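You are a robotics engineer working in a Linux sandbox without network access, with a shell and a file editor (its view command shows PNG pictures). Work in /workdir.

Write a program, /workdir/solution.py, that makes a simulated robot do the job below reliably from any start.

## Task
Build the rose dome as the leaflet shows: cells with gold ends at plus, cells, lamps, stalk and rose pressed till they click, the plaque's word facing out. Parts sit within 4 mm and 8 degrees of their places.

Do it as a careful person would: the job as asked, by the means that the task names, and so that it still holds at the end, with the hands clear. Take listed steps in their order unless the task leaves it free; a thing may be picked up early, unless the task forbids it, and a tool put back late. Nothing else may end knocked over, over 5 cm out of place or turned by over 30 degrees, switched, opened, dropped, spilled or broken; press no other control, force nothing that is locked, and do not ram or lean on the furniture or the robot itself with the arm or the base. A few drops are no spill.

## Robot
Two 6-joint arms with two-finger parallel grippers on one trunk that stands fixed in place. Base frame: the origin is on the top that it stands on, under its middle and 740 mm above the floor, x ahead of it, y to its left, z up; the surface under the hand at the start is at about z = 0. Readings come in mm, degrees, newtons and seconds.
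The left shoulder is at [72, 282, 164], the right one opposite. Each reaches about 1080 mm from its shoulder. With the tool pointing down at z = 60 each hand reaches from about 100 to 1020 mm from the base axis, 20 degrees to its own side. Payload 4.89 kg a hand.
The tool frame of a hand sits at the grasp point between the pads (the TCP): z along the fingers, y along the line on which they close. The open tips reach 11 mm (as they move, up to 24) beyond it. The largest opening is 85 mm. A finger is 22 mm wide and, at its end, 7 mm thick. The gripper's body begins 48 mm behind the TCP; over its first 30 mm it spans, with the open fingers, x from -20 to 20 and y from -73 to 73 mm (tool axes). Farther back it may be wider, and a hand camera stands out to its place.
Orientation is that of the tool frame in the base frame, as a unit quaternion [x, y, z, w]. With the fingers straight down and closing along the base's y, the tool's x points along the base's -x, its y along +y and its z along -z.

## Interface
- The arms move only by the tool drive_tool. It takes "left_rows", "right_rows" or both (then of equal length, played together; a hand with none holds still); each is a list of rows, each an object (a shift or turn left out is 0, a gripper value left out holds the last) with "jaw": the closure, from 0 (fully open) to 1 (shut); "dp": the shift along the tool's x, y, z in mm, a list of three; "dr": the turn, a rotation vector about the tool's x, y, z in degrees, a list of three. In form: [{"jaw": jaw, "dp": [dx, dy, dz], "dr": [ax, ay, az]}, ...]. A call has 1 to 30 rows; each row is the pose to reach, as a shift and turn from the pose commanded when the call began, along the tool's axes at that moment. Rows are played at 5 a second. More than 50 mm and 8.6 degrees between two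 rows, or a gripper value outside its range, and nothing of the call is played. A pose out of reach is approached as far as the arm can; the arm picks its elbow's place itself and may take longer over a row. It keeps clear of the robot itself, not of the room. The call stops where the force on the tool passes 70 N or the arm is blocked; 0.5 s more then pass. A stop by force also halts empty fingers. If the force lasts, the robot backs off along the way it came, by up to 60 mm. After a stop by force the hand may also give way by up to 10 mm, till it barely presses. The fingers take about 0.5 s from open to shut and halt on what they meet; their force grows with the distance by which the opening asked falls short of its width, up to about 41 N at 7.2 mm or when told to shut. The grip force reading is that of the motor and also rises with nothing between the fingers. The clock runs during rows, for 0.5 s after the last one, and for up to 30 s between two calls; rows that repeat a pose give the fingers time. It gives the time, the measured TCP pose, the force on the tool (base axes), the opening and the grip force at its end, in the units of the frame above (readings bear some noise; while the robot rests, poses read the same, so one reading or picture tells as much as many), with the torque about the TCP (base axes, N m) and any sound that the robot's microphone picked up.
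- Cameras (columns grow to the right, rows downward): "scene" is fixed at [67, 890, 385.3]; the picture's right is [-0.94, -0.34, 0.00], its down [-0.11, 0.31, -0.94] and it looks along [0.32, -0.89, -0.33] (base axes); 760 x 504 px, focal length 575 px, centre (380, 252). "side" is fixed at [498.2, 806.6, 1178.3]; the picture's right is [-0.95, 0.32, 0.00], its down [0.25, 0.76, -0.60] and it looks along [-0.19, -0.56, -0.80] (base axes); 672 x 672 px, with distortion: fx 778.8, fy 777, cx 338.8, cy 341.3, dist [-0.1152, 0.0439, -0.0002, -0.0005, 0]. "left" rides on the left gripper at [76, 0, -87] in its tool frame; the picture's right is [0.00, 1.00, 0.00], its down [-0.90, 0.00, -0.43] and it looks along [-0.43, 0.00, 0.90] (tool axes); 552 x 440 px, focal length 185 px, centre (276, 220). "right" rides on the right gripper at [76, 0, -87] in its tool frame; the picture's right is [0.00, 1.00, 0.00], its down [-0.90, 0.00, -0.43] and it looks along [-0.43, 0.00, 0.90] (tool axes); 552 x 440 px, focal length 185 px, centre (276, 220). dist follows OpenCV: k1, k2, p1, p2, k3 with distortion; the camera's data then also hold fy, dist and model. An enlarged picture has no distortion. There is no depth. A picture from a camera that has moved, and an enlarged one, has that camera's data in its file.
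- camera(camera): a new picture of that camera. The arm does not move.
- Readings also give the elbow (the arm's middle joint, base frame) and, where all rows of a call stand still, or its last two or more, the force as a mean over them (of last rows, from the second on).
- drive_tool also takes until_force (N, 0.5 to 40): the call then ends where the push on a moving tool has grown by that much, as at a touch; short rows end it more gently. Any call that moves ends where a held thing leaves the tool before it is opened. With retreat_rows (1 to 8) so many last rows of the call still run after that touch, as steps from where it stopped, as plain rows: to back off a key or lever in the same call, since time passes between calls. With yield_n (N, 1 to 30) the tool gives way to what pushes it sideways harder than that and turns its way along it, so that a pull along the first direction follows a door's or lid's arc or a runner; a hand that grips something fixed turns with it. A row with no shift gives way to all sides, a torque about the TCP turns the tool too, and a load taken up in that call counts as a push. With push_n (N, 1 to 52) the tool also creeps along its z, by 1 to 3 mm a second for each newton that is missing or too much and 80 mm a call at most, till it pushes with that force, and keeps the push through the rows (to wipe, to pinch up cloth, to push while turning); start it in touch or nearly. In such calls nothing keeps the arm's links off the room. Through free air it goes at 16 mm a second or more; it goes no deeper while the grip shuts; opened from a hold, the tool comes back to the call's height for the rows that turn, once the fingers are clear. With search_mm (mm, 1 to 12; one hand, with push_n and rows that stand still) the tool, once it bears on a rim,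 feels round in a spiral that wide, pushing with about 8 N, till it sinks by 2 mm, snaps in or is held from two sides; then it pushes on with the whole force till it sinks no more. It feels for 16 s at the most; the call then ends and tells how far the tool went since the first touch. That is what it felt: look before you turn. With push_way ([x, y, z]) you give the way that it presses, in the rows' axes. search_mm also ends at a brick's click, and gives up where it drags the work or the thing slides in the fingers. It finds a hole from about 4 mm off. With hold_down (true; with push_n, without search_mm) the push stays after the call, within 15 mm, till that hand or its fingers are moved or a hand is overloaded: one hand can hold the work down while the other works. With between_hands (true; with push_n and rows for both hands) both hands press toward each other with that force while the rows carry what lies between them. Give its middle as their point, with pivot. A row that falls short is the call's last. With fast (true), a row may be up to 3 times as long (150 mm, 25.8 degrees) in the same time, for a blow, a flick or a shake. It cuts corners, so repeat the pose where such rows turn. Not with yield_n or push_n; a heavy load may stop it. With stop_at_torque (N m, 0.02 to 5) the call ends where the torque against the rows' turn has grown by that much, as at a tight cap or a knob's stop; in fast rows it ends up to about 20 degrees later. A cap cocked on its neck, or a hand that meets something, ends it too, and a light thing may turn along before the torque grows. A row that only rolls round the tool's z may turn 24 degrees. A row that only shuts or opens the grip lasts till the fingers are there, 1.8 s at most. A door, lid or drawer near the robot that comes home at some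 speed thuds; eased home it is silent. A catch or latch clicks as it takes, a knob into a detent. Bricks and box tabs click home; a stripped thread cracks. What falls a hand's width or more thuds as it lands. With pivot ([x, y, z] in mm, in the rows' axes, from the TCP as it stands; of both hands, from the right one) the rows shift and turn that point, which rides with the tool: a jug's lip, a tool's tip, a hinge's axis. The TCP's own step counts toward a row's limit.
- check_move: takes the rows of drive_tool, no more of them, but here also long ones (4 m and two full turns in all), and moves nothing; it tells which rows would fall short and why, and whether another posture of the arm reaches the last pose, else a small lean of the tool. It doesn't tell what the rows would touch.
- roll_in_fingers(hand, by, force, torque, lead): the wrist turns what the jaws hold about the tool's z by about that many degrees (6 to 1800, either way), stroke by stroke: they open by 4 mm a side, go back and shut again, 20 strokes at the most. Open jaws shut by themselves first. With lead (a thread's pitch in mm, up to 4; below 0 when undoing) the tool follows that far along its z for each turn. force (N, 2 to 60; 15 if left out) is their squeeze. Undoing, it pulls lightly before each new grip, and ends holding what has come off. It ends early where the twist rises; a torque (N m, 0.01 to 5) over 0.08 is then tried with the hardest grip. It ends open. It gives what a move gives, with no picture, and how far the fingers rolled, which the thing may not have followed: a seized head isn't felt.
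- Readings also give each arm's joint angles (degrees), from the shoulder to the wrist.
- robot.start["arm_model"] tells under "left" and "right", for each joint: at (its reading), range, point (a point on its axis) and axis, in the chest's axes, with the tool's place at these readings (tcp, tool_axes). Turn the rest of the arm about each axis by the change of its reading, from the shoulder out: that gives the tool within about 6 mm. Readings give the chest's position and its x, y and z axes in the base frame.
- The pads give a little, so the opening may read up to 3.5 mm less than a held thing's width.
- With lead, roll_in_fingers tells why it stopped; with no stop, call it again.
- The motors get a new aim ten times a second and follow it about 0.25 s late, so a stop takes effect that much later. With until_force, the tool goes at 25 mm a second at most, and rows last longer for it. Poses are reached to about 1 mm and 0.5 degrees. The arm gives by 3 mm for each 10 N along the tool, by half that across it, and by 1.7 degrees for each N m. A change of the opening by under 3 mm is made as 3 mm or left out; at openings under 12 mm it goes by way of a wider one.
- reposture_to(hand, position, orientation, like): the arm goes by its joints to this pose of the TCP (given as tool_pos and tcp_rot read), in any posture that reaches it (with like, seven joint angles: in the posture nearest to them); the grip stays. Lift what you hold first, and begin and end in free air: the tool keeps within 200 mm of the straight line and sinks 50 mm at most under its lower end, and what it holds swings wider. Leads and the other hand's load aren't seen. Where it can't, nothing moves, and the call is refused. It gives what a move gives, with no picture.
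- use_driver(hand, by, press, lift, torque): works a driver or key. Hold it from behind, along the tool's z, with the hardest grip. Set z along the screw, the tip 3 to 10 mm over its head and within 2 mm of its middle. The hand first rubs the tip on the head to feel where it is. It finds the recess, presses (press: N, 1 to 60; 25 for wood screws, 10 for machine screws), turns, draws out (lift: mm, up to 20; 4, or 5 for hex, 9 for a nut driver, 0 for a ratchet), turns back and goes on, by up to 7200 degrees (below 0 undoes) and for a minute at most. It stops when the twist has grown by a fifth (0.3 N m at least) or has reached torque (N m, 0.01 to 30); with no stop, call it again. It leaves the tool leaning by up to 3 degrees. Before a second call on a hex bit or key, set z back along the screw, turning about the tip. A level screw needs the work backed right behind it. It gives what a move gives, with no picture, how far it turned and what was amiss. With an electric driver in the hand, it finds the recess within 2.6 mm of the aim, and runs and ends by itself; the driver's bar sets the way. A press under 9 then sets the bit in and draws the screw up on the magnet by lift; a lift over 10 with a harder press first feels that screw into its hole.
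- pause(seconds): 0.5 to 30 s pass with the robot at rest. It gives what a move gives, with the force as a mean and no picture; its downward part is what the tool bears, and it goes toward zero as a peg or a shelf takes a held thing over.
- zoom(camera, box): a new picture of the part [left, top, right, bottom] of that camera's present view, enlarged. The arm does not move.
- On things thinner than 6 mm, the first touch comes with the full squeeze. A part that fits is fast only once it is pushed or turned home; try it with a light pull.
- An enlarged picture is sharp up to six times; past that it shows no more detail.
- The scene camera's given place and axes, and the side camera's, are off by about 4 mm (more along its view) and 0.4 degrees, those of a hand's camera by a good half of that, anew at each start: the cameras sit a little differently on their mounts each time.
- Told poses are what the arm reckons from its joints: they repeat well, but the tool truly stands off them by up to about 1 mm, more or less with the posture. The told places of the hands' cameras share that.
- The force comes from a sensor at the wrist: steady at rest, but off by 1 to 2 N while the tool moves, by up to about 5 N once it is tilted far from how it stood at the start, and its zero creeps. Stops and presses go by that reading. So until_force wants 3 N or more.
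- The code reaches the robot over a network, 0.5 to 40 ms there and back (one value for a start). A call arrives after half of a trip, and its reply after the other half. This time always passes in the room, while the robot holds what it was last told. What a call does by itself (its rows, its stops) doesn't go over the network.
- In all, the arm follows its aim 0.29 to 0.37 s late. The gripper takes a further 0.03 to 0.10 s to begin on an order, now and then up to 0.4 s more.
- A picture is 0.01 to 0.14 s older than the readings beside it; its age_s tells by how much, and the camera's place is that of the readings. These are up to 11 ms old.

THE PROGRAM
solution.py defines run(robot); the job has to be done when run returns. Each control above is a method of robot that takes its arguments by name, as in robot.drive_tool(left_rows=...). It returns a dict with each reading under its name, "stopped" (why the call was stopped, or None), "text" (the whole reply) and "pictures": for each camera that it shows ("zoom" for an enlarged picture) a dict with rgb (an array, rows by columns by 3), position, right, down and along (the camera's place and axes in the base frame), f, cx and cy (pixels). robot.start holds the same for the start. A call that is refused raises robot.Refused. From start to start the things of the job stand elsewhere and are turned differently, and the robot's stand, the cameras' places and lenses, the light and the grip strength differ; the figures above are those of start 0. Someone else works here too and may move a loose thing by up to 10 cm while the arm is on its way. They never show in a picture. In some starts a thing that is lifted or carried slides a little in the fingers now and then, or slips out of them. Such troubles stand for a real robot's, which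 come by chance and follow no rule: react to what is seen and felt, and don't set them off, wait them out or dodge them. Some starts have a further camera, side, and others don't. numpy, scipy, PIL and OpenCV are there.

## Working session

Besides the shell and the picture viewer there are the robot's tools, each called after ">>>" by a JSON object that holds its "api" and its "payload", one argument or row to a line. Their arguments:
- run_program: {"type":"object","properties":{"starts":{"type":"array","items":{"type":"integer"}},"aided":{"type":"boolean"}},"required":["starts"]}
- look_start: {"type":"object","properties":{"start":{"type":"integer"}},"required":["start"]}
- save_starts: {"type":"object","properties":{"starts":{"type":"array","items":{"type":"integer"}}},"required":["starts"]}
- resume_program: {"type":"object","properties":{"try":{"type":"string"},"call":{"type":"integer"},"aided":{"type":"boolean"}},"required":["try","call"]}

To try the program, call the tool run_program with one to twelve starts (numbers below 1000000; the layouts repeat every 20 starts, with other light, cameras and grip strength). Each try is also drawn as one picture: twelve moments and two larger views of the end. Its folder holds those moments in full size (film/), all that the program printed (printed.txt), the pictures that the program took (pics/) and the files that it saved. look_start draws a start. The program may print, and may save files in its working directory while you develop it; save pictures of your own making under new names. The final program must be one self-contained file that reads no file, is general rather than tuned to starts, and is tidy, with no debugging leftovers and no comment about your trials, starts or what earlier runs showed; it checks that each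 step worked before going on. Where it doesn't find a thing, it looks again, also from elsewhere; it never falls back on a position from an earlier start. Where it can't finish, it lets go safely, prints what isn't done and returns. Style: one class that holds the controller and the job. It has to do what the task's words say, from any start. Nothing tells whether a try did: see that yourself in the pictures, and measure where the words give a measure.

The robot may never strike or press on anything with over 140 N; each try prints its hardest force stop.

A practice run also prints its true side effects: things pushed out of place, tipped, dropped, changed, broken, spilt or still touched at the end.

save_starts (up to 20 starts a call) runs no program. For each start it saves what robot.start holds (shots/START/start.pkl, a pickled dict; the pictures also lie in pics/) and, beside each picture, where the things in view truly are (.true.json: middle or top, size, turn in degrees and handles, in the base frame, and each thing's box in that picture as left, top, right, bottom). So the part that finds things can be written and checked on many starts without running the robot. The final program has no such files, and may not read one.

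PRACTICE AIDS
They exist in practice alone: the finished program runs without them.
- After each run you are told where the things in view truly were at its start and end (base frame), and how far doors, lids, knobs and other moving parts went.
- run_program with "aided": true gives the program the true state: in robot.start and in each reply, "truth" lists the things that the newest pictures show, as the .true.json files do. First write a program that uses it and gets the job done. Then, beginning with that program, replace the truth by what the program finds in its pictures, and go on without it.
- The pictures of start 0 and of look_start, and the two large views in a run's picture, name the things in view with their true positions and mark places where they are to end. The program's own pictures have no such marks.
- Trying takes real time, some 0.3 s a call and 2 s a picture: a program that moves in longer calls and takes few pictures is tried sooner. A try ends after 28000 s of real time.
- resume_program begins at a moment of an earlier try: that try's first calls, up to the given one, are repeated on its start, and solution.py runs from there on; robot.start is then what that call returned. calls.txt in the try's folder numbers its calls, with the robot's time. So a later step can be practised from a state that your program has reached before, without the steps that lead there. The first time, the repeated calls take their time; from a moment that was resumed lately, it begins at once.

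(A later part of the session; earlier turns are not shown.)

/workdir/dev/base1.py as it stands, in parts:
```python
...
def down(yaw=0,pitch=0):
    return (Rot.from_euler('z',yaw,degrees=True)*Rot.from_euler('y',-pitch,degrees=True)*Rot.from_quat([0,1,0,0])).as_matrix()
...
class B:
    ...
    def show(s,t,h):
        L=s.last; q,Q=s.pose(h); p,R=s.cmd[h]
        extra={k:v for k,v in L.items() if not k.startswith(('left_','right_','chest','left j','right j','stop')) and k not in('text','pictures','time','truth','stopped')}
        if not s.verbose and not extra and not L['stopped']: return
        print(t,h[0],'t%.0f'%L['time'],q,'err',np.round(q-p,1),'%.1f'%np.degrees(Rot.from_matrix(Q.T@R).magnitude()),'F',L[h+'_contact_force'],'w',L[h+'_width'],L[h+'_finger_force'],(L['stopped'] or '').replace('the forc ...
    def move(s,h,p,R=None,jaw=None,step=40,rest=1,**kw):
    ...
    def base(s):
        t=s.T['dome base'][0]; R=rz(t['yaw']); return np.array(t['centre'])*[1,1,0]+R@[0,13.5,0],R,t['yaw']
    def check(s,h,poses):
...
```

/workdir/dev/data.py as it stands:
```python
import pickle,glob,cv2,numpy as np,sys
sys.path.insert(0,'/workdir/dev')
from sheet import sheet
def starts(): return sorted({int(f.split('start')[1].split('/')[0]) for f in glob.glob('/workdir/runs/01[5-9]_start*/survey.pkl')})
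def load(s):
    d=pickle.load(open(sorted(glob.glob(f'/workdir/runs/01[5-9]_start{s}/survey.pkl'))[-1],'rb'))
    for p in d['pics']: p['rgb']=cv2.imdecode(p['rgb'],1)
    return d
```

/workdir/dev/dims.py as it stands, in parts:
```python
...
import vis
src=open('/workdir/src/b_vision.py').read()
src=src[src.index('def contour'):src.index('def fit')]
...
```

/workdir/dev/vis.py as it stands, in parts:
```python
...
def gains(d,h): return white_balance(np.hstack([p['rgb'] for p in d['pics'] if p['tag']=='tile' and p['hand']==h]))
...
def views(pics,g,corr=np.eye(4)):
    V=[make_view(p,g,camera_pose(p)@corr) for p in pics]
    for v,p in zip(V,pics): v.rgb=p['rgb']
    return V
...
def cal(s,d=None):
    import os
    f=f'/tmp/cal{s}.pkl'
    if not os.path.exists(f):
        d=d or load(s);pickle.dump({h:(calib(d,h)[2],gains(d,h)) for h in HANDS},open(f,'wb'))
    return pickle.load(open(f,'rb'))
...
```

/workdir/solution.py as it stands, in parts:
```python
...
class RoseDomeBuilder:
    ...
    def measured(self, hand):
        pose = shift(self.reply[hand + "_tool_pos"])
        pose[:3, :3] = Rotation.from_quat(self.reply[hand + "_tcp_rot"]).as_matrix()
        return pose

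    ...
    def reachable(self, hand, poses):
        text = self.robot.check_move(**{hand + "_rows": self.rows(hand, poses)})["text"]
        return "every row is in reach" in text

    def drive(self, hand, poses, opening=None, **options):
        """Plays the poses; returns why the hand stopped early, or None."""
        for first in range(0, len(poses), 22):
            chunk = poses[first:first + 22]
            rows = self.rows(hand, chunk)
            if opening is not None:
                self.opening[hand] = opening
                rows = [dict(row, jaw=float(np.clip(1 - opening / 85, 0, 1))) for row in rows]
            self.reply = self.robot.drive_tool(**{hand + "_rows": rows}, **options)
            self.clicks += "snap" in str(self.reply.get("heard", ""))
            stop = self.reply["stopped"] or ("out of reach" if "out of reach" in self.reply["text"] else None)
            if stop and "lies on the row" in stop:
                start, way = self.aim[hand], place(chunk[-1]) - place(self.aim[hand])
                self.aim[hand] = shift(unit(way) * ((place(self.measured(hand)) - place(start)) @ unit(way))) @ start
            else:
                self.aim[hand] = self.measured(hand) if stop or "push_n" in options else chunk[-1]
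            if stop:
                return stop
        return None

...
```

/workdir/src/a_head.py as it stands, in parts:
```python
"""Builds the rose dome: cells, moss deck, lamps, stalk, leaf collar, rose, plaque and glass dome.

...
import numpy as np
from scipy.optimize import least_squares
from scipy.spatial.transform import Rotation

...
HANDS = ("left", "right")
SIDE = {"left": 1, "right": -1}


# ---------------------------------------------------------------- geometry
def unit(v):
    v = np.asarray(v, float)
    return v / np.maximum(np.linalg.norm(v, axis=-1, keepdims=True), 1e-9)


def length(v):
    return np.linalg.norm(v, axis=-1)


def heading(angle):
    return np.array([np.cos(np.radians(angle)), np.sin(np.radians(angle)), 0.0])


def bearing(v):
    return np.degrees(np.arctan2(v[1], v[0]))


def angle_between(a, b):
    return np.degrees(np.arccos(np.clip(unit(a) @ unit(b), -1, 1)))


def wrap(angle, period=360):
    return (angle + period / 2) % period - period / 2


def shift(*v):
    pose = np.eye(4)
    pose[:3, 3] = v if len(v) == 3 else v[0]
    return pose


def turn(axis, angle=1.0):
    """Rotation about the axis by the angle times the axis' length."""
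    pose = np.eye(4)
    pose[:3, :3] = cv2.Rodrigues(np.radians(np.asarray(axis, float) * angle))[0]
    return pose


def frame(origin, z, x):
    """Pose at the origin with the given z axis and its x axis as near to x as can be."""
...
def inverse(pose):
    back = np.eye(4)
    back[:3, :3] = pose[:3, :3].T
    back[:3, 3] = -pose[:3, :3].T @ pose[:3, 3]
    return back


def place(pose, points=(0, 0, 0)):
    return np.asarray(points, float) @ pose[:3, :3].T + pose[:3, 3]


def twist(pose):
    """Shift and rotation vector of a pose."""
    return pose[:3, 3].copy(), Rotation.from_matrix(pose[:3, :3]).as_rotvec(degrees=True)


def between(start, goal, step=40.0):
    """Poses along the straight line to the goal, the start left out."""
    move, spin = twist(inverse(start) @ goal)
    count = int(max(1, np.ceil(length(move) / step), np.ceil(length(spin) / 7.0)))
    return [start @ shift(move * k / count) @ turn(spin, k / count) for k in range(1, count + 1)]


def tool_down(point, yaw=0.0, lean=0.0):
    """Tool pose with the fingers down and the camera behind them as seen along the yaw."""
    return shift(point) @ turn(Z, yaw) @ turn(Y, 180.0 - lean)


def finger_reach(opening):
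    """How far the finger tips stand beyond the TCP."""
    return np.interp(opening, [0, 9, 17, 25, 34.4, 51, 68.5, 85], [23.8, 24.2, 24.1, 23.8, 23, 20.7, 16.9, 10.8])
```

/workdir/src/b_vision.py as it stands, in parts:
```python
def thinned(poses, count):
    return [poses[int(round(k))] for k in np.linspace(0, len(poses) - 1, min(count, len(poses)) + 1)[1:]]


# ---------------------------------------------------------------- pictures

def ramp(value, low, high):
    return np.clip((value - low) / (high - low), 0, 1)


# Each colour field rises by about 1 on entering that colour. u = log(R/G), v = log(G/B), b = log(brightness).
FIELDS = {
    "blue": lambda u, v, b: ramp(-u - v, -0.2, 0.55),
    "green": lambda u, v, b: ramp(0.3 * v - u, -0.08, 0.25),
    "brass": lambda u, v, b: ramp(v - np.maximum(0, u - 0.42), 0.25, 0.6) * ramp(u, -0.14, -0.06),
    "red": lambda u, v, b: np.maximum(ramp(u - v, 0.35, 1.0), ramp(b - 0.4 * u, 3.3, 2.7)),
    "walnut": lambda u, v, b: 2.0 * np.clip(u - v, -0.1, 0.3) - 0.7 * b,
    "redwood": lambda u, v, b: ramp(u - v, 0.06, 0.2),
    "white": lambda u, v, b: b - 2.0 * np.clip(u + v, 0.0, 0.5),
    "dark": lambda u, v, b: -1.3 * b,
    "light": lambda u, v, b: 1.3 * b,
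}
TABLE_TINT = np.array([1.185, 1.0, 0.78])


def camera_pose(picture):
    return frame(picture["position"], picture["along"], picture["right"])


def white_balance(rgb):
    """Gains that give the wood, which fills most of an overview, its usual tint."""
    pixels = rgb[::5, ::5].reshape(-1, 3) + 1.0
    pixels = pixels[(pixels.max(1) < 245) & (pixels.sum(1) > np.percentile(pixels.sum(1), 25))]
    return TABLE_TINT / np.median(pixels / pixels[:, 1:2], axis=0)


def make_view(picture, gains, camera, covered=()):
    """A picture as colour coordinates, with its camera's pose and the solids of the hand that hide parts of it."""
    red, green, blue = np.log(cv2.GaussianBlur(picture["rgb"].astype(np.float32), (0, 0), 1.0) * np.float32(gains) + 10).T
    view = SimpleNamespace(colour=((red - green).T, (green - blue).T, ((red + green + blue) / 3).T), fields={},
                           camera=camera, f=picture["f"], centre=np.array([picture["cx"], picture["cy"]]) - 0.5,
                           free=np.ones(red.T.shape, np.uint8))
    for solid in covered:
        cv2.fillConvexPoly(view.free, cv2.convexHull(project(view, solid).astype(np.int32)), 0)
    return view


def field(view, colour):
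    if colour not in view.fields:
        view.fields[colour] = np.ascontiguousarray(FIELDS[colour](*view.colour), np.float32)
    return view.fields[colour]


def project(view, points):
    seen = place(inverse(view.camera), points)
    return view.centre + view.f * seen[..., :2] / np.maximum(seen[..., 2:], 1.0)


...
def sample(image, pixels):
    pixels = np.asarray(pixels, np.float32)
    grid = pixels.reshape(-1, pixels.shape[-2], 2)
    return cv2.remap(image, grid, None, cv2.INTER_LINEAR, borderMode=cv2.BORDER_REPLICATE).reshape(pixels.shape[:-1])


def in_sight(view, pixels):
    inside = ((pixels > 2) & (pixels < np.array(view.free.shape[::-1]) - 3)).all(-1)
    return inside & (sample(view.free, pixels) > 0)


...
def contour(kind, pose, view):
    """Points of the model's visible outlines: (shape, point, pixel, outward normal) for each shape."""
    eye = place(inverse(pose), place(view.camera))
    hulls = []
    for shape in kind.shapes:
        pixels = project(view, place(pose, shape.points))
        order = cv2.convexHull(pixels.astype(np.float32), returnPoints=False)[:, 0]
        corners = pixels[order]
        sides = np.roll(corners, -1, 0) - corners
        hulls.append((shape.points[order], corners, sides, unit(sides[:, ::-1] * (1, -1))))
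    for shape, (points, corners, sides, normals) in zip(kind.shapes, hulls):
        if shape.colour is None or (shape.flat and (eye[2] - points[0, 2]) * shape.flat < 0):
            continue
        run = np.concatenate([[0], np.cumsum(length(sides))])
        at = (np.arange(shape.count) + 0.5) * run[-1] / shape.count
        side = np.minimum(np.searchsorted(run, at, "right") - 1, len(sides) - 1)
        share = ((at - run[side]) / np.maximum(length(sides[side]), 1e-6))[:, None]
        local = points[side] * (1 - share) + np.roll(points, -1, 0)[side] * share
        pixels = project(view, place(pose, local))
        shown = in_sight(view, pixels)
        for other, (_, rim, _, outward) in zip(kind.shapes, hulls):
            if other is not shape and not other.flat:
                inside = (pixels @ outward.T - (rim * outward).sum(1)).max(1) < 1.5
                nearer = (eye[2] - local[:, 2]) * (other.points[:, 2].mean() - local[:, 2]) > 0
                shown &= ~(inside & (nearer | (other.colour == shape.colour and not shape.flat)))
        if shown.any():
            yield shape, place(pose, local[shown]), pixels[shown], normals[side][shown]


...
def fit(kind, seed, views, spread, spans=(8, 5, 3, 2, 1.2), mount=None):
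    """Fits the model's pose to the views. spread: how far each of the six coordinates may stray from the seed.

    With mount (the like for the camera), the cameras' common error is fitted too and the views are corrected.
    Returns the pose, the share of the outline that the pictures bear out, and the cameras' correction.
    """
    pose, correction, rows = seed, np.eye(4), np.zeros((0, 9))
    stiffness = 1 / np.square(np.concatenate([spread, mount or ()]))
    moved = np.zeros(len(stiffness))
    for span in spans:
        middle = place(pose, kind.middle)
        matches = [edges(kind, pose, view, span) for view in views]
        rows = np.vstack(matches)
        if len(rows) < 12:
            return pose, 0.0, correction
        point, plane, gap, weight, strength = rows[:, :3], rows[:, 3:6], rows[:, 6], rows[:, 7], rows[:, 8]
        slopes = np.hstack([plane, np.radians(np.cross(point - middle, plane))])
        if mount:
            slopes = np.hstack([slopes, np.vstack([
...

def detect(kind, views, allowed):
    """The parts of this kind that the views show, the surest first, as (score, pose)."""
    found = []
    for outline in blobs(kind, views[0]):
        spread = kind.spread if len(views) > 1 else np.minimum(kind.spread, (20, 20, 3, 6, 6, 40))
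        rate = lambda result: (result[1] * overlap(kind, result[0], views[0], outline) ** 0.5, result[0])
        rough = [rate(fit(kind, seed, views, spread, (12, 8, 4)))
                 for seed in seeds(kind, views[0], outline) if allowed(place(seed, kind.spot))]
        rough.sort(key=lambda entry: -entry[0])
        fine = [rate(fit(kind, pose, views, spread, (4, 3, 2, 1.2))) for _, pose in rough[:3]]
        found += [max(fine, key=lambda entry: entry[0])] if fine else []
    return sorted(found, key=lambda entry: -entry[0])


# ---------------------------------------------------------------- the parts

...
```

View /tmp/a.png

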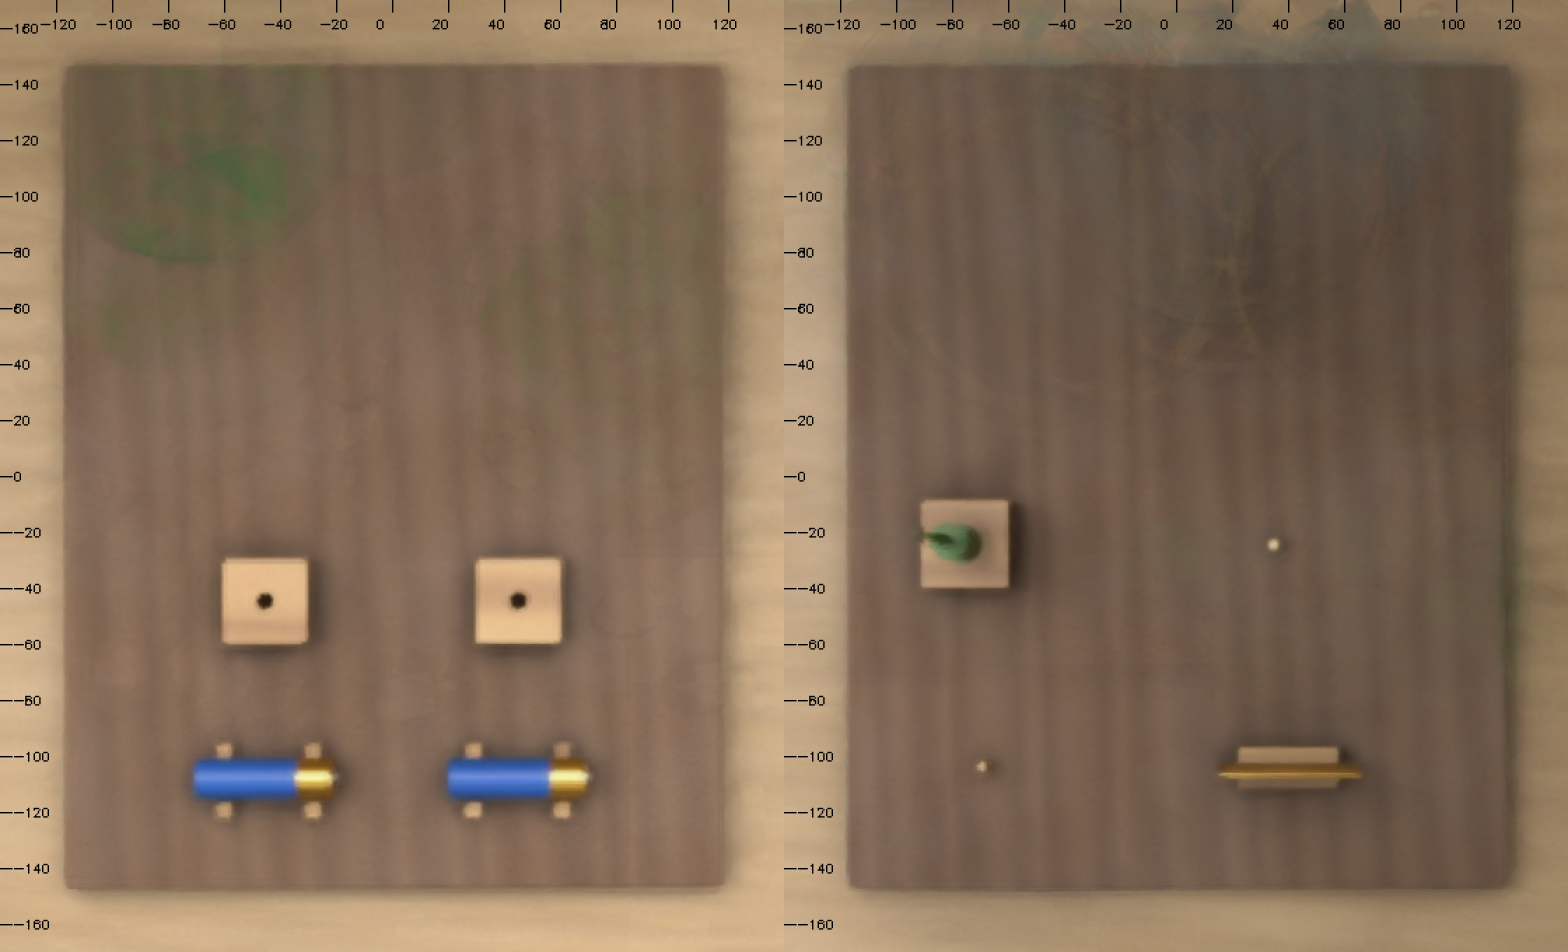

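```bash
cd /workdir; rm -f src/b_tmp.py; cp -r src /tmp/src_old; python3 - <<'EOF'
import re
p='/workdir/src/a_head.py';s=open(p).read()
s=s.replace("from scipy.optimize import least_squares\n","")
s=s.replace('''def tool_down(point''','''def thinned(poses, count):
    return [poses[int(round(k))] for k in np.linspace(0, len(poses) - 1, min(count, len(poses)) + 1)[1:]]


def raised(pose, height):
    return shift(0, 0, height) @ pose


def drawn_back(tool, distance):
    return tool @ shift(0, 0, -distance)


def moved_spheres(pose, spheres):
    return np.column_stack([place(pose, spheres[:, :3]), spheres[:, 3]])


def lathe(*profile, at=(0, 0)):
    """Points on circles given as (radius, height)."""
    around = np.linspace(0, 2 * np.pi, 60, endpoint=False)
    return np.vstack([np.column_stack([at[0] + r * np.cos(around), at[1] + r * np.sin(around), np.full(60, z)])
                      for r, z in profile])


def cuboid(xs, ys, zs):
    return np.array(list(itertools.product(xs, ys, zs)), float)


# ---------------------------------------------------------------- the hand

PAD, TIP, WIDEST = 11.0, 24.0, 85.0


def tool_down(point''')
s=s.rstrip()+'''


def finger_spheres(opening):
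    """Small spheres (x, y, z, radius) that outline the fingers in the tool's frame."""
    section = [(0, 0, 0), (3.2, 0, 0), (6.4, 0, 0), (0, 6, 1), (6.4, 6, 1), (12.8, 6, 1),
               (0, 14, 1.5), (12.8, 14, 1.5), (0, 25, 1.5), (12.8, 25, 1.5), (14, 36, 6)]
    return np.array([(x, side * (opening / 2 + out), finger_reach(opening) - back, radius)
                     for x in np.linspace(-PAD, PAD, 5) for side in (1, -1) for out, back, radius in section])


def gripper_spheres(opening):
    knuckle = 41 + 11 * opening / WIDEST
    return np.array([(0, y, -63, 22) for y in (-knuckle, -20, 20, knuckle)]
                    + [(0, 0, -105, 44), (45, 0, -100, 22), (80, 0, -98, 26)], float)


def finger_solids(opening):
    """Convex pieces that cover the fingers as their camera sees them."""
    half, tip, across = opening / 2, finger_reach(opening), (-PAD - 0.5, PAD + 0.5)
    pieces = [cuboid(across, (half - 0.3, half + 7), (tip + 0.4, tip - 38)),
              cuboid(across, (half, half + 13.5), (tip - 5, tip - 38)),
              np.vstack([cuboid((-14, 14), (half + 4, half + 26), (tip - 24,)), cuboid((-20, 20), (12, 75), (-55,))])]
    return [piece * (1, side, 1) for piece in pieces for side in (1, -1)]

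'''
open(p,'w').write(s)

p='/workdir/src/b_vision.py';s=open(p).read()
s=s[s.index('# ---------------------------------------------------------------- pictures'):s.index('# ---------------------------------------------------------------- the parts')]
s='\n'+s.replace('''def make_view(''','''def stitched(tiles):
    """One picture from equally enlarged parts of one camera's view."""
    cx, cy = (max(tile[key] for tile in tiles) for key in ("cx", "cy"))
    height, width = tiles[0]["rgb"].shape[:2]
    size = (width + int(max(cx - tile["cx"] for tile in tiles)), height + int(max(cy - tile["cy"] for tile in tiles)))
    rgb = np.zeros((size[1], size[0], 3), np.uint8)
    for tile in tiles:
        offset = np.float32([[1, 0, cx - tile["cx"]], [0, 1, cy - tile["cy"]]])
        rgb = cv2.warpAffine(tile["rgb"], offset, size, rgb, cv2.INTER_LINEAR, cv2.BORDER_TRANSPARENT)
    return dict(tiles[0], rgb=rgb, cx=cx, cy=cy)


def make_view(''')
s=s.rstrip()+'''


def locate(panel, view, xs, ys):
    """Searches the table for a large rectangular panel that faces the robot."""
    around = np.linspace(-1, 1, 12)
    ring = np.vstack([cuboid(around, (-1, 1), (0,)), cuboid((-1, 1), around, (0,))])
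    grid = cuboid(xs, ys, (0,))[:, None]
    best = (-np.inf, None)
    for yaw in range(-30, 31, 3):
        inner, outer = (project(view, grid + place(turn(Z, yaw) @ panel.face, ring * (np.append(panel.half, 0) + rim)))
                        for rim in (-5, 5))
        step = sample(field(view, panel.colour), inner) - sample(field(view, panel.colour), outer)
        score = (np.clip(step, -0.4, 0.4) * (in_sight(view, inner) & in_sight(view, outer))).sum(1)
        if score.max() > best[0]:
            best = (score.max(), shift(grid[score.argmax(), 0]) @ turn(Z, yaw))
    return best[1]

'''
open(p,'w').write(s)
EOF
cat > src/b_parts.py <<'EOF'

# ---------------------------------------------------------------- the kit

def solid(colour, points, count=40, slack=0.25):
    """A convex piece of a part. slack: how far its true outline may stray from the model's."""
    return SimpleNamespace(colour=colour, points=points, count=count, slack=slack, sign=1, flat=0)


def patch(colour, points, count=20, sign=1, slack=0.25):
    """A level patch that is seen from above; with sign=-1 it is a gap in that colour."""
    return SimpleNamespace(colour=colour, points=points, count=count, slack=slack, sign=sign, flat=1)


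def leaf(way):
    along = np.array([6.5, 11, 17, 24, 32, 40, 49.3])
    half = np.array([2.2, 7.6, 11.5, 13.5, 12.6, 8.8, 0])
    rise = np.array([2.9, 4.8, 7.3, 9.5, 9.8, 10, 8.4])
    return np.vstack([np.column_stack([way * along, side * half, rise]) for side in (1, -1)])


def post(radius, low, high, at=(0, 0)):
    return (*at, 0, 0, radius, low, high)


def slab(half, low, high, at=(0, 0)):
    return (*at, *half, 0, low, high)


def pinch(low, lean=0, across=0.0, skew=0):
    """Tool pose in a part's frame, with the finger tips' lowest corner at the height low.

    The tool leans in the plane of its pads and is skewed out of it; the part's axis passes the tips
    by across off their middle.
    """
    tool = turn(X, skew) @ tool_down((0, 0, 0), 0, lean) @ shift(-across, 0, -TIP)
    return raised(tool, low - place(tool, [(-PAD, 0, TIP), (PAD, 0, TIP)])[:, 2].min())


def pinch_standing(low, leans, price=0.0):
    return [(price, pinch(low, lean, 7 * np.tan(np.radians(lean)))) for lean in leans]


def pinch_lying(low, radius, prices):
    """Slanted grips of a lying rod that stay off what it lies on and let the rod be set upright."""
    return [(price, pinch(low, lean, (radius - 1.2) / np.cos(np.radians(lean)) - PAD)) for lean, price in prices.items()]


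def pinch_across(height, depth, price=0.0):
    """Grips square to the axis, with the finger tips that far past it."""
    return [(price, drawn_back(tool_down((0, 0, height), 0, 90), TIP - depth) @ turn(Z, roll)) for roll in (0, 180)]


def kind_of(name, shapes, hull, **traits):
    """A kind of thing, in a frame whose z is its axis and points up once it is fitted.

    colour, contrast, breadth, area, marked, spot: the patch that it makes in a picture, the shapes that make it and
    their middle. rests: how it may lie (attitude, height of the spot, yaws to the patch's long axis).
    hull: posts and slabs that hold it. spins: the turns about its axis that leave it as it is.
    grips: (price, tool pose). width: between the pads. squeeze, release: the openings that hold it and free it.
    entry: how far over its seat it meets the rim of what takes it. hover: from how high it must come straight down.
    """
    usual = dict(contrast=0.5, marked=(0,), spread=(20, 20, 8, 20, 20, 40), spins=range(0, 360, 15), spot=(0, 0, 0),
                 squeeze=0, clicks=False, hover=30, steepest=55)
    kind = SimpleNamespace(name=name, shapes=shapes, hull=np.array(hull, float), **{**usual, **traits})
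    kind.round = len(kind.spins) > 2
    kind.skin = np.vstack([shape.points[::3] if len(shape.points) > 20 else shape.points for shape in shapes])
    return kind


def board_of(name, blocks, others):
    shapes = [patch("light", cuboid((x - 15, x + 15), (y - 15, y + 15), (20,)), 24) for x, y in blocks]
    hull = [slab((150, 120), 0, BOARD), *[slab((15, 15), 0, 20, at) for at in blocks], *others]
    return kind_of(name, [solid("dark", cuboid((-150, 150), (-120, 120), (0, BOARD)), 120, 0.5), *shapes], hull,
                   colour="dark", face=shift(0, 0, BOARD), half=(150, 120))


BOARD = 8
SOCKETS = (-36, 0, 36)
BAYS = (28, -28)
UPRIGHT, LYING = np.eye(4), turn(Y, 90)
EITHER_WAY, ANY_WAY = (0, 180), range(0, 360, 45)
ON_TABLE = (20, 20, 0.5, 0.1, 0.1, 20)

LEAFLET = SimpleNamespace(colour="white", face=turn(Y, -54) @ shift(163, 0, 0), half=(163, 210), height=265, depth=200)
BOARDS = {
    "left": board_of("parts board", [(-45, 45), (-45, -45)],
                     [slab((13, 3), 0, 16, (-110, y)) for y in (-61, -29, 29, 61)]),
    "right": board_of("trimmings board", [(-25, 75)],
                      [post(2.5, 0, 21, (-25, -35)), post(2.5, 0, 21, (-105, 70)), slab((7, 18), 0, 18, (-105, -40))])}

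BASE = kind_of("base", [
    solid("walnut", lathe((69.6, 0), (69.6, 27), (66.8, 30)), 90),
    solid("walnut", cuboid((-31.7, 31.7), (-96.6, -60), (0, 16)), 50),
    patch("dark", cuboid((-25.8, 25.8), (-87.35, -84.6), (16,)), 24),
    *[patch("dark", lathe((2.75 if x == 0 else 2.2, 30), at=(x, 0)), 14) for x in SOCKETS],
    *[patch("light", cuboid((26 * x, 29 * x), (21.5 * y, 34.5 * y), (20.1,)), 10) for x in (1, -1) for y in (1, -1)]],
    [post(70, 0, 30), slab((32, 18), 0, 16, (0, -79))],
    colour="redwood", breadth=190, area=(9000, 24000), marked=(0, 1), spot=(0, -8, 18), spins=(0,),
    rests=[(UPRIGHT, 14, range(0, 360, 15))], spread=ON_TABLE)
CELL = kind_of("cell", [
    solid("blue", lathe((6.95, -25), (6.95, 10.75)), 60),
    solid("brass", lathe((6.95, 10.75), (6.95, 23.6)), 30)],
    [post(7, -25, 25)],
    colour="blue", breadth=40, area=(120, 750), spot=(0, 0, -7), rests=[(LYING, 7, EITHER_WAY)],
    grips=pinch_across(0, 2), width=14, release=15.6, entry=13.5, clicks=True, steepest=7)
DECK = kind_of("deck", [
    solid("green", lathe((52.55, 0.8), (52.55, 3.9)), 90),
    solid("green", lathe((15, 3.9), (15, 18))),
    patch("green", lathe((8.45, 18.2)), 20, sign=-1),
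    *[patch("green", lathe((8.7, 3.9), at=(x, 0)), 24, sign=-1) for x in (-35.9, 35.9)]],
    [post(53, 0, 4), post(15, 4, 18)],
    colour="green", breadth=150, area=(4500, 11000), spot=(0, 0, 4), spins=EITHER_WAY,
    rests=[(UPRIGHT, 6, range(0, 180, 15))],
    grips=[(abs(yaw) / 90, turn(Z, yaw) @ pinch(7)) for yaw in range(-90, 90, 15)], width=30, release=40, entry=6)
LAMP = kind_of("lamp", [
    solid("white", lathe((7, 9.9), (7, 24)), 44),
    solid("white", lathe((0.9, 0.2), (1.7, 1.7), (1.7, 9.9)), 16, 0.4),
    solid("brass", lathe((5, 24), (4.7, 27), (1.8, 29)), 24)],
    [post(2, 0, 10), post(7, 10, 24), post(5, 24, 29)],
    colour="white", contrast=0.4, breadth=26, area=(70, 400), spot=(0, 0, 16.5), rests=[(LYING, 7, ANY_WAY)],
    spread=(20, 20, 8, 5, 5, 40),
    grips=pinch_lying(9.2, 7, {30: 0, 38: 0.4, 24: 0.5, 46: 1.2}) + pinch_standing(12, (0,)) + pinch_across(17, 4),
    width=14, release=22, entry=10, clicks=True)
STALK = kind_of("stalk", [
    solid("green", lathe((6.4, 10.8), (6.4, 35)), 44),
    solid("green", lathe((2.4, 35), (2.4, 72.7), (1, 75.7)), 50)],
    [post(6.5, 10, 35), post(2.5, 0, 76)],
    colour="green", breadth=40, area=(80, 800), marked=(0, 1), spot=(0, 0, 34),
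    rests=[(UPRIGHT, 40, (0,)), (LYING, 6, EITHER_WAY)],
    grips=pinch_standing(24, (0, 15, -15)) + pinch_lying(23, 6.4, {30: 1, 38: 1.4}) + pinch_across(24, 4),
    width=13, release=26, entry=10, clicks=True, hover=35)
COLLAR = kind_of("collar", [
    solid("green", lathe((6.6, 0), (6.6, 16.2)), 40),
    *[solid("green", leaf(way), 36, 0.5) for way in (1, -1)],
    patch("dark", lathe((2.7, 16.2)), 20)],
    [post(6.5, 0, 16), *[post(r, 4, 11, (x, 0)) for x, r in ((-38, 11), (-22, 13.5), (22, 13.5), (38, 11))]],
    colour="green", breadth=60, area=(450, 2300), marked=(0, 1, 2), spot=(0, 0, 8), spins=EITHER_WAY,
    rests=[(UPRIGHT, 8, (0,)), (turn(X, 55), 8, EITHER_WAY), (turn(Y, 15), 8, EITHER_WAY)],
    grips=[(0, pinch(5.5)), (1, pinch(8)), *[(2, pinch(11, skew=skew)) for skew in (20, -20)]],
    width=13, release=26, entry=42, hover=55)
ROSE = kind_of("rose", [
    solid("red", lathe((10, 12), (15.7, 19), (20.7, 28), (23.4, 38), (23.7, 45), (20.9, 51)), 60, 1.2),
    solid("green", lathe((8.3, 0), (8.3, 11)), 50)],
    [post(8.5, 0, 12), post(25, 12, 53)],
    colour="red", breadth=90, area=(1000, 2600), spot=(0, 0, 35), spread=(20, 20, 8, 2, 2, 40),
    rests=[(UPRIGHT, 35, (0,)), (turn(Y, 65), 24, ANY_WAY)],
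    grips=pinch_standing(27, (0,)) + pinch_standing(23, (15, -15, 30, -30, 45), 0.3),
    width=50, squeeze=44, release=62, entry=11, clicks=True)
PLAQUE = kind_of("plaque", [
    solid("brass", cuboid((-24.85, 24.85), (-1.05, 1.05), (0.3, 27.9)), 90),
    solid(None, cuboid((-19, 19), (-7, 7), (0, 10)))],
    [slab((25, 1), 0, 28)],
    colour="brass", contrast=0.4, breadth=60, area=(50, 1600), spot=(0, 0, 19), spins=(0,),
    rests=[(UPRIGHT, 23, (0,)), (turn(X, 90), 1, (0,))],
    grips=[(0, turn(Z, yaw) @ pinch(13.5, lean)) for yaw in EITHER_WAY for lean in (20, -20, 28, -28, 36, -36, 44, -44)],
    width=2, release=6, entry=10)
DOME = kind_of("dome", [
    solid("brass", lathe((10.7, 142.7), (10.7, 156.9), (5, 160)), 40, 0.4),
    solid("brass", lathe((59.3, 1.7), (59.3, 9.3)), 100)],
    [post(60, 0, 125), post(45, 125, 143), post(11, 143, 160)],
    colour="brass", contrast=0.4, breadth=60, area=(150, 800), spot=(0, 0, 151), rests=[(UPRIGHT, 153, (0,))],
    grips=pinch_standing(143, (0,)), width=21.5, release=40, entry=6, hover=130)
PARTS = (DOME, DECK, ROSE, COLLAR, CELL, STALK, LAMP, PLAQUE)

EOF
sed -i 's/kind\.middle/kind.spot/' src/b_vision.py
sed -i 's/kind\.middle/kind.spot/g' dev/vis.py
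sed -i 's/(eye\[2\] - points\[0, 2\]) \* shape.flat < 0/eye[2] < points[0, 2]/' src/b_vision.py
cat > /tmp/t2.py <<'EOF'
import sys;sys.path.insert(0,'/workdir/dev')
from vis import *
import time
for s in starts():
    d=load(s);C=cal(s,d)
    o=[]
    L=[t for t in d['truth'].values() if 'leaflet' in t['name']][0]
    LP=shift(np.array(L['centre'])*(1,1,0))@turn(Z,L['yaw']+90)@shift(-96,0,0)
    t0=time.time()
    for h,n in (('left','parts'),('right','trimm')):
        t=[b for b in d['truth'].values() if n in b['name']][0]
        v=views([stitched([p for p in d['pics'] if p['tag']=='tile' and p['hand']==h])],C[h][1],C[h][0])[0]
        P=locate(BOARDS[h],v,np.arange(220,460,6),SIDE[h]*np.arange(120,470,6))
        P,sup,_=fit(BOARDS[h],P,[v],ON_TABLE)
        Q=locate(LEAFLET,v,np.arange(420,640,6),np.arange(-220,220,6))
        o+=[(place(P)-t['centre'])[:2],round(bearing(P[:3,0])-t['yaw']-90,1),round(sup,2),(place(Q)-place(LP))[:2].round(),round(bearing(Q[:3,0])-L['yaw']-90),'|']
    f=d['pics'][0]
    print(s,*o,'%.1fs'%(time.time()-t0),f['f'],f['cx'],f['cy'],place(inverse(f['tool']),f['position']).round())
EOF
python3 /tmp/t2.py
```

```text
24 [0.38 0.14] -0.2 0.85 [ 0. -1.] 0 | [ 0.97 -1.27] 0.4 0.71 [ 0. -1.] 0 | 1.6s 185.0 276.0 220.0 [ 75.   0. -89.]
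25 [ 2.27 -0.89] -0.4 0.74 [ 3. -1.] 0 | [ 2.15 -0.85] 0.1 0.57 [ 3. -1.] 0 | 1.5s 185.0 276.0 220.0 [ 75.  -1. -89.]
26 [ 0.7  -0.01] 0.4 0.73 [ 3. -2.] -1 | [ 0.71 -0.52] 0.1 0.6 [ 3. -2.] -1 | 1.4s 185.0 276.0 220.0 [ 76.  -1. -89.]
27 [1.27 0.07] 0.0 0.79 [7. 3.] 0 | [ 1.4  -0.27] -0.1 0.64 [ 1. -3.] 0 | 1.6s 185.0 276.0 220.0 [ 75.   1. -89.]
28 [ 0.62 -0.97] -0.3 0.79 [7. 1.] 0 | [2.71 0.15] 0.2 0.62 [1. 1.] 0 | 1.5s 185.0 276.0 220.0 [ 76.   1. -88.]
29 [-0.28  1.53] 0.1 0.77 [ 1. -1.] 0 | [ 1.22 -1.5 ] 0.2 0.7 [1. 5.] 0 | 1.5s 185.0 276.0 220.0 [ 75.  -0. -88.]
30 [-1.27  0.27] -0.2 0.84 [-1. -0.] -1 | [0.03 0.75] 0.1 0.67 [5. 6.] -1 | 1.7s 185.0 276.0 220.0 [ 76.   0. -89.]
31 [0.74 1.56] 0.2 0.77 [2. 1.] -2 | [ 1.01 -1.34] -0.6 0.59 [2. 1.] 1 | 1.6s 185.0 276.0 220.0 [ 76.  -0. -88.]
32 [-1.31 -0.58] -0.4 0.78 [-0. -1.] -2 | [-0.57 -0.35] -0.1 0.63 [-0. -1.] 1 | 1.5s 185.0 276.0 220.0 [ 76.  -1. -89.]
33 [ 0.16 -0.94] 0.1 0.77 [1. 3.] 1 | [ 0.39 -0.28] 0.4 0.63 [ 1. -3.] 1 | 1.6s 185.0 276.0 220.0 [ 76.  -1. -88.]
34 [-0.18  0.5 ] 0.5 0.79 [3. 0.] 0 | [ 1.31 -2.01] -0.2 0.54 [3. 0.] 0 | 1.5s 185.0 276.0 220.0 [ 76.   1. -89.]
35 [0.3  0.66] -0.0 0.75 [7. 7.] 0 | [ 1.19 -1.47] 0.0 0.66 [1. 1.] 0 | 1.5s 185.0 276.0 220.0 [ 75.   0. -88.]
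36 [ 2.13 -0.37] -0.1 0.9 [ 6. -4.] 0 | [ 0.47 -1.27] -0.5 0.56 [0. 2.] 0 | 1.5s 185.0 276.0 220.0 [ 76.  -1. -88.]
37 [ 1.25 -1.68] 0.1 0.82 [5. 1.] 0 | [0.05 1.32] 0.2 0.75 [-1.  1.] 0 | 1.4s 185.0 276.0 220.0 [ 77.   0. -88.]
38 [ 0.94 -0.26] 0.2 0.8 [ 3. -3.] 0 | [ 1.18 -0.61] 0.5 0.7 [3. 3.] 0 | 1.4s 185.0 276.0 220.0 [ 76.   1. -88.]
39 [-0.31  1.18] 0.3 0.79 [-3. -1.] 0 | [ 1.01 -0.43] -0.5 0.5 [ 3. -1.] 0 | 1.4s 185.0 276.0 220.0 [ 76.  -1. -88.]
40 [-1.07  1.66] 0.1 0.75 [ 1. -2.] 0 | [ 0.66 -0.28] -0.1 0.62 [   1. -104.] 0 | 1.4s 185.0 276.0 220.0 [ 77.   1. -89.]
41 [ 1.22 -2.12] -0.2 0.8 [ 2. -2.] -1 | [-0.71  0.28] 0.4 0.62 [2. 4.] -1 | 1.5s 185.0 276.0 220.0 [ 74.  -1. -89.]
42 [ 1.27 -0.48] 0.3 0.72 [ 0. -1.] 0 | [ 0.81 -0.08] -0.1 0.66 [ 0. -1.] 0 | 1.6s 185.0 276.0 220.0 [ 75.  -1. -89.]
43 [-1.15 -2.25] 0.2 0.84 [ 4. -3.] 1 | [ 0.02 -0.02] 0.1 0.63 [ 4. -3.] 1 | 1.5s 185.0 276.0 220.0 [ 77.   0. -89.]
```

```bash
cd /workdir; python3 - <<'EOF'
p='/workdir/src/b_vision.py';s=open(p).read()
s=s[:s.index('def locate(')]+'''def locate(panel, views, xs, ys):
    """Searches the table for a large rectangular panel that faces the robot."""
    around = np.linspace(-1, 1, 12)
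    ring = np.vstack([cuboid(around, (-1, 1), (0,)), cuboid((-1, 1), around, (0,))])
    grid = cuboid(xs, ys, (0,))[:, None]
    best = (-np.inf, None)
    for yaw in range(-30, 31, 3):
        rims = [grid + place(turn(Z, yaw) @ panel.face, ring * (np.append(panel.half, 0) + rim)) for rim in (-5, 5)]
        score = np.zeros(len(grid))
        for view in views:
            inner, outer = (project(view, rim) for rim in rims)
            step = sample(field(view, panel.colour), inner) - sample(field(view, panel.colour), outer)
            score += (np.clip(step, -0.4, 0.4) * (in_sight(view, inner) & in_sight(view, outer))).sum(1)
        if score.max() > best[0]:
            best = (score.max(), shift(grid[score.argmax(), 0]) @ turn(Z, yaw))
    return best[1]


def brightness(view, pose, points):
    return sample(field(view, "light"), project(view, place(pose, points))[None])[0]

'''
s=s.replace('''def detect(kind, views, allowed):
    """The parts of this kind that the views show, the surest first, as (score, pose)."""''','''def detect(kind, views, allowed):
    """The things of this kind that the views show, the surest first."""''')
s=s.replace('''    return sorted(found, key=lambda entry: -entry[0])''','''    return [SimpleNamespace(kind=kind, pose=pose, score=score) for score, pose in sorted(found, key=lambda entry: -entry[0])]''')
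open(p,'w').write(s)
EOF
cat > src/c_motion.py <<'EOF'

class RoseDomeBuilder:
    """The controller of the two arms and the job that they do. A step that fails raises RuntimeError."""

    def __init__(self, robot):
        self.robot = robot
        self.reply = robot.start
        self.arm = {hand: self.arm_geometry(hand) for hand in HANDS}
        self.aim = {hand: self.measured(hand) for hand in HANDS}
        self.lens = {hand: robot.start["pictures"][hand] for hand in HANDS}
        self.mount = {hand: inverse(self.aim[hand]) @ camera_pose(self.lens[hand]) for hand in HANDS}
        self.mount_error = {hand: np.eye(4) for hand in HANDS}
        self.gains = {}
        self.clicks = 0
        self.leaflet = None
        self.boards = {}
        self.base = None
        self.loose = []
        self.fitted = []
        self.held = {hand: None for hand in HANDS}
        self.wanted = {kind.name: 2 if kind in (CELL, LAMP) else 1 for kind in PARTS}
        self.mistaken = []
        self.failed_grasps = []

    # ------------------------------------------------------------ arms and obstacles

    def arm_geometry(self, hand):
        model = self.robot.start["arm_model"][hand]
        point, axis = np.array(model["point"]), np.array(model["axis"])
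        across = axis[1]
        return SimpleNamespace(
            foot=point[0] + self.robot.start["chest position"],
            offset=(point[5] - point[0]) @ across,
            upper=length(np.cross(point[3] - point[1], across)),
            fore=length(np.cross(point[4] - point[3], across)),
            wrist=abs((point[6] - point[5]) @ axis[5]),
            tool=abs((np.array(model["tcp"]) - point[5]) @ axis[6]),
            roll_limit=model["range"][6][1] - 4)

    def wrist_axes(self, hand, point, along):
        """Wrist centre, the axis that shoulder and elbow turn about, and the axis of the fifth joint."""
        arm = self.arm[hand]
        centre = point - arm.tool * along
        out = (centre - arm.foot)[:2]
        swing = np.degrees(np.arcsin(np.clip(arm.offset / length(out), -1, 1)))
        across = heading(bearing(out) - swing + 90)
        return centre, across, unit(np.cross(along, across))

    def roll_of(self, hand, pose):
        fifth = self.wrist_axes(hand, pose[:3, 3], pose[:3, 2])[2]
        return np.degrees(np.arctan2(-fifth @ pose[:3, 1], -fifth @ pose[:3, 0]))

    def rolled(self, hand, point, along, roll):
        return frame(point, along, -self.wrist_axes(hand, point, along)[2]) @ turn(Z, -roll)

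    def arm_spheres(self, hand, pose, opening):
        """Spheres that cover the arm behind the fingers, or None where the arm can't take the pose."""
        arm = self.arm[hand]
        centre, across, fifth = self.wrist_axes(hand, pose[:3, 3], pose[:3, 2])
        knuckle = centre - arm.wrist * fifth
        wrist = knuckle - arm.offset * across
        span = wrist - arm.foot
        far = length(span)
        if (not 150 < far < arm.upper + arm.fore - 8 or span @ np.cross(across, Z) < 60
                or abs(across @ pose[:3, 2]) > 0.93 or abs(self.roll_of(hand, pose)) > arm.roll_limit):
            return None
        ahead = (arm.upper ** 2 - arm.fore ** 2 + far ** 2) / (2 * far)
        elbow = arm.foot + unit(span) * ahead + unit(np.cross(span, across)) * np.sqrt(arm.upper ** 2 - ahead ** 2)
        links = np.vstack([np.linspace(a, b, n) for a, b, n in (
            (elbow, wrist, 8), (wrist, knuckle, 3), (knuckle, centre, 3), (centre, place(pose, -150 * Z), 3))])
        return np.vstack([np.column_stack([links, np.full(len(links), 58.0)]), moved_spheres(pose, gripper_spheres(opening))])

    def things(self):
        """The kind and pose of all that is known to stand on the table."""
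        known = [*self.boards.values(), *self.loose] + ([self.base] if self.base else [])
        return known + [SimpleNamespace(kind=part.kind, pose=self.base.pose @ part.seat) for part in self.fitted]

    def clearance(self, spheres, ignore=None):
        """Least gap between the spheres and the table, the leaflet, the wall behind it and the known things."""
        point, radius = spheres[:, :3], spheres[:, 3]
        gap = point[:, 2]
        if self.leaflet is not None:
            up_slope, along, out = place(inverse(self.leaflet @ LEAFLET.face), point).T
            sheet = np.maximum.reduce([out, abs(along) - LEAFLET.half[1], point[:, 2] - LEAFLET.height])
            gap = np.minimum.reduce([gap, sheet, LEAFLET.depth - place(inverse(self.leaflet), point)[:, 0]])
        for thing in self.things():
            if thing is not ignore:
                gap = np.minimum(gap, distance_to(thing, point))
        return (gap - radius).min()

    def arm_clear(self, hand, pose, opening, margin=3.0, ignore=None):
        spheres = self.arm_spheres(hand, pose, opening)
        return spheres is not None and self.clearance(spheres, ignore) > margin

    def free(self, hand, pose, opening, margin=10.0):
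        """Whether the arm, the fingers and what they hold are all in free air."""
        spheres = finger_spheres(opening)
        if self.held[hand]:
            skin = place(self.held[hand].grip, self.held[hand].kind.skin)
            spheres = np.vstack([spheres, np.column_stack([skin, np.full(len(skin), 2.0)])])
        return self.arm_clear(hand, pose, opening, margin) and self.clearance(moved_spheres(pose, spheres)) > margin

    # ------------------------------------------------------------ motion

    def measured(self, hand):
        pose = shift(self.reply[hand + "_tool_pos"])
        pose[:3, :3] = Rotation.from_quat(self.reply[hand + "_tcp_rot"]).as_matrix()
        return pose

    def width(self, hand):
        return self.reply[hand + "_width"]

    def rows(self, hand, poses):
        back = inverse(self.aim[hand])
        return [{"dp": move.tolist(), "dr": spin.tolist()} for move, spin in (twist(back @ pose) for pose in poses)]

    def drive(self, hand, poses, opening=None, until_force=None):
        """Plays the poses; tells whether a touch ended the move."""
        options = {"until_force": until_force} if until_force else {}
        jaw = {} if opening is None else {"jaw": float(np.clip(1 - opening / WIDEST, 0, 1))}
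        for first in range(0, len(poses), 25):
            start, chunk = self.aim[hand], poses[first:first + 25]
            self.reply = self.robot.drive_tool(**{hand + "_rows": [{**row, **jaw} for row in self.rows(hand, chunk)]}, **options)
            self.clicks += "snap" in str(self.reply.get("heard", ""))
            stop = self.reply["stopped"] or ("out of reach" if "out of reach" in self.reply["text"] else None)
            if stop and "lies on the row" in stop:
                way = unit(place(chunk[-1]) - place(start))
                self.aim[hand] = shift(way * ((place(self.measured(hand)) - place(start)) @ way)) @ start
                return True
            if stop:
                self.aim[hand] = self.measured(hand)
                raise RuntimeError("the %s hand was stopped: %s" % (hand, stop))
            self.aim[hand] = chunk[-1]
        return False

    def move(self, hand, goal, step=20.0, **options):
        return self.drive(hand, between(self.aim[hand], goal, step) + [goal], **options)

    def set_opening(self, hand, opening):
        self.drive(hand, [self.aim[hand]] * 4, opening=opening)

    def crossing(self, hand, start, goal):
        """Poses that swing round the arm's foot and keep the last joint inside its range."""
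        foot = self.arm[hand].foot * (1, 1, 0)
        ends = np.array([[length((place(pose) - foot)[:2]), bearing(place(pose) - foot), pose[2, 3],
                          self.roll_of(hand, pose), *pose[:3, 2]] for pose in (start, goal)])

        def pose_at(share):
            radius, swing, height, roll, *along = ends[0] + share * (ends[1] - ends[0])
            return self.rolled(hand, foot + radius * heading(swing) + height * Z, unit(along), roll)

        knots = [pose_at(share) for share in np.linspace(0, 1, 9)]
        legs = [twist(inverse(a) @ b) for a, b in zip(knots, knots[1:])]
        count = int(np.ceil(8 * max(max(length(move) / 30, length(spin) / 7) for move, spin in legs) + 1e-6))
        return [pose_at(k / count) for k in range(1, count + 1)]

    def routes(self, hand, goal, opening):
        """Ways through free air, the lowest first: up, across and down."""
        start = self.aim[hand]
        lowest = min(start[2, 3], goal[2, 3])
        for height in np.arange(lowest, max(start[2, 3], goal[2, 3], 400) + 30, 30):
            up, over = (raised(end, max(0, height - end[2, 3])) for end in (start, goal))
            across = self.crossing(hand, up, over)
            if all(self.free(hand, pose, opening) for pose in across[:-1]):
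                yield (between(start, up, 30) if height > start[2, 3] else []) + across + between(over, goal, 30)

    def route(self, hand, goal, opening, then=()):
        """A way to the goal from which the further poses are in reach too, or None."""
        for route in itertools.islice(self.routes(hand, goal, opening), 0, 7, 3):
            text = self.robot.check_move(**{hand + "_rows": self.rows(hand, thinned(route, 16) + list(then))})["text"]
            if "every row is in reach" in text:
                return route
        return None

    def travel(self, hand, goal, opening=None):
        """Goes to the goal through free air; tells whether there was a way."""
        if length(np.concatenate(twist(inverse(self.aim[hand]) @ goal))) < 0.1 and opening is None:
            return True
        route = self.route(hand, goal, max(self.width(hand), opening or 0))
        if route is not None:
            self.drive(hand, route + [goal] * 2, opening=opening)
        return route is not None

    def park(self, hand):
        return self.travel(hand, tool_down((340, 340 * SIDE[hand], 600)))

EOF
cat > src/d_look.py <<'EOF'
    # ------------------------------------------------------------ looking

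    def zoom(self, hand, middle, half):
        """An enlarged picture round a line of sight; both are given as tangents."""
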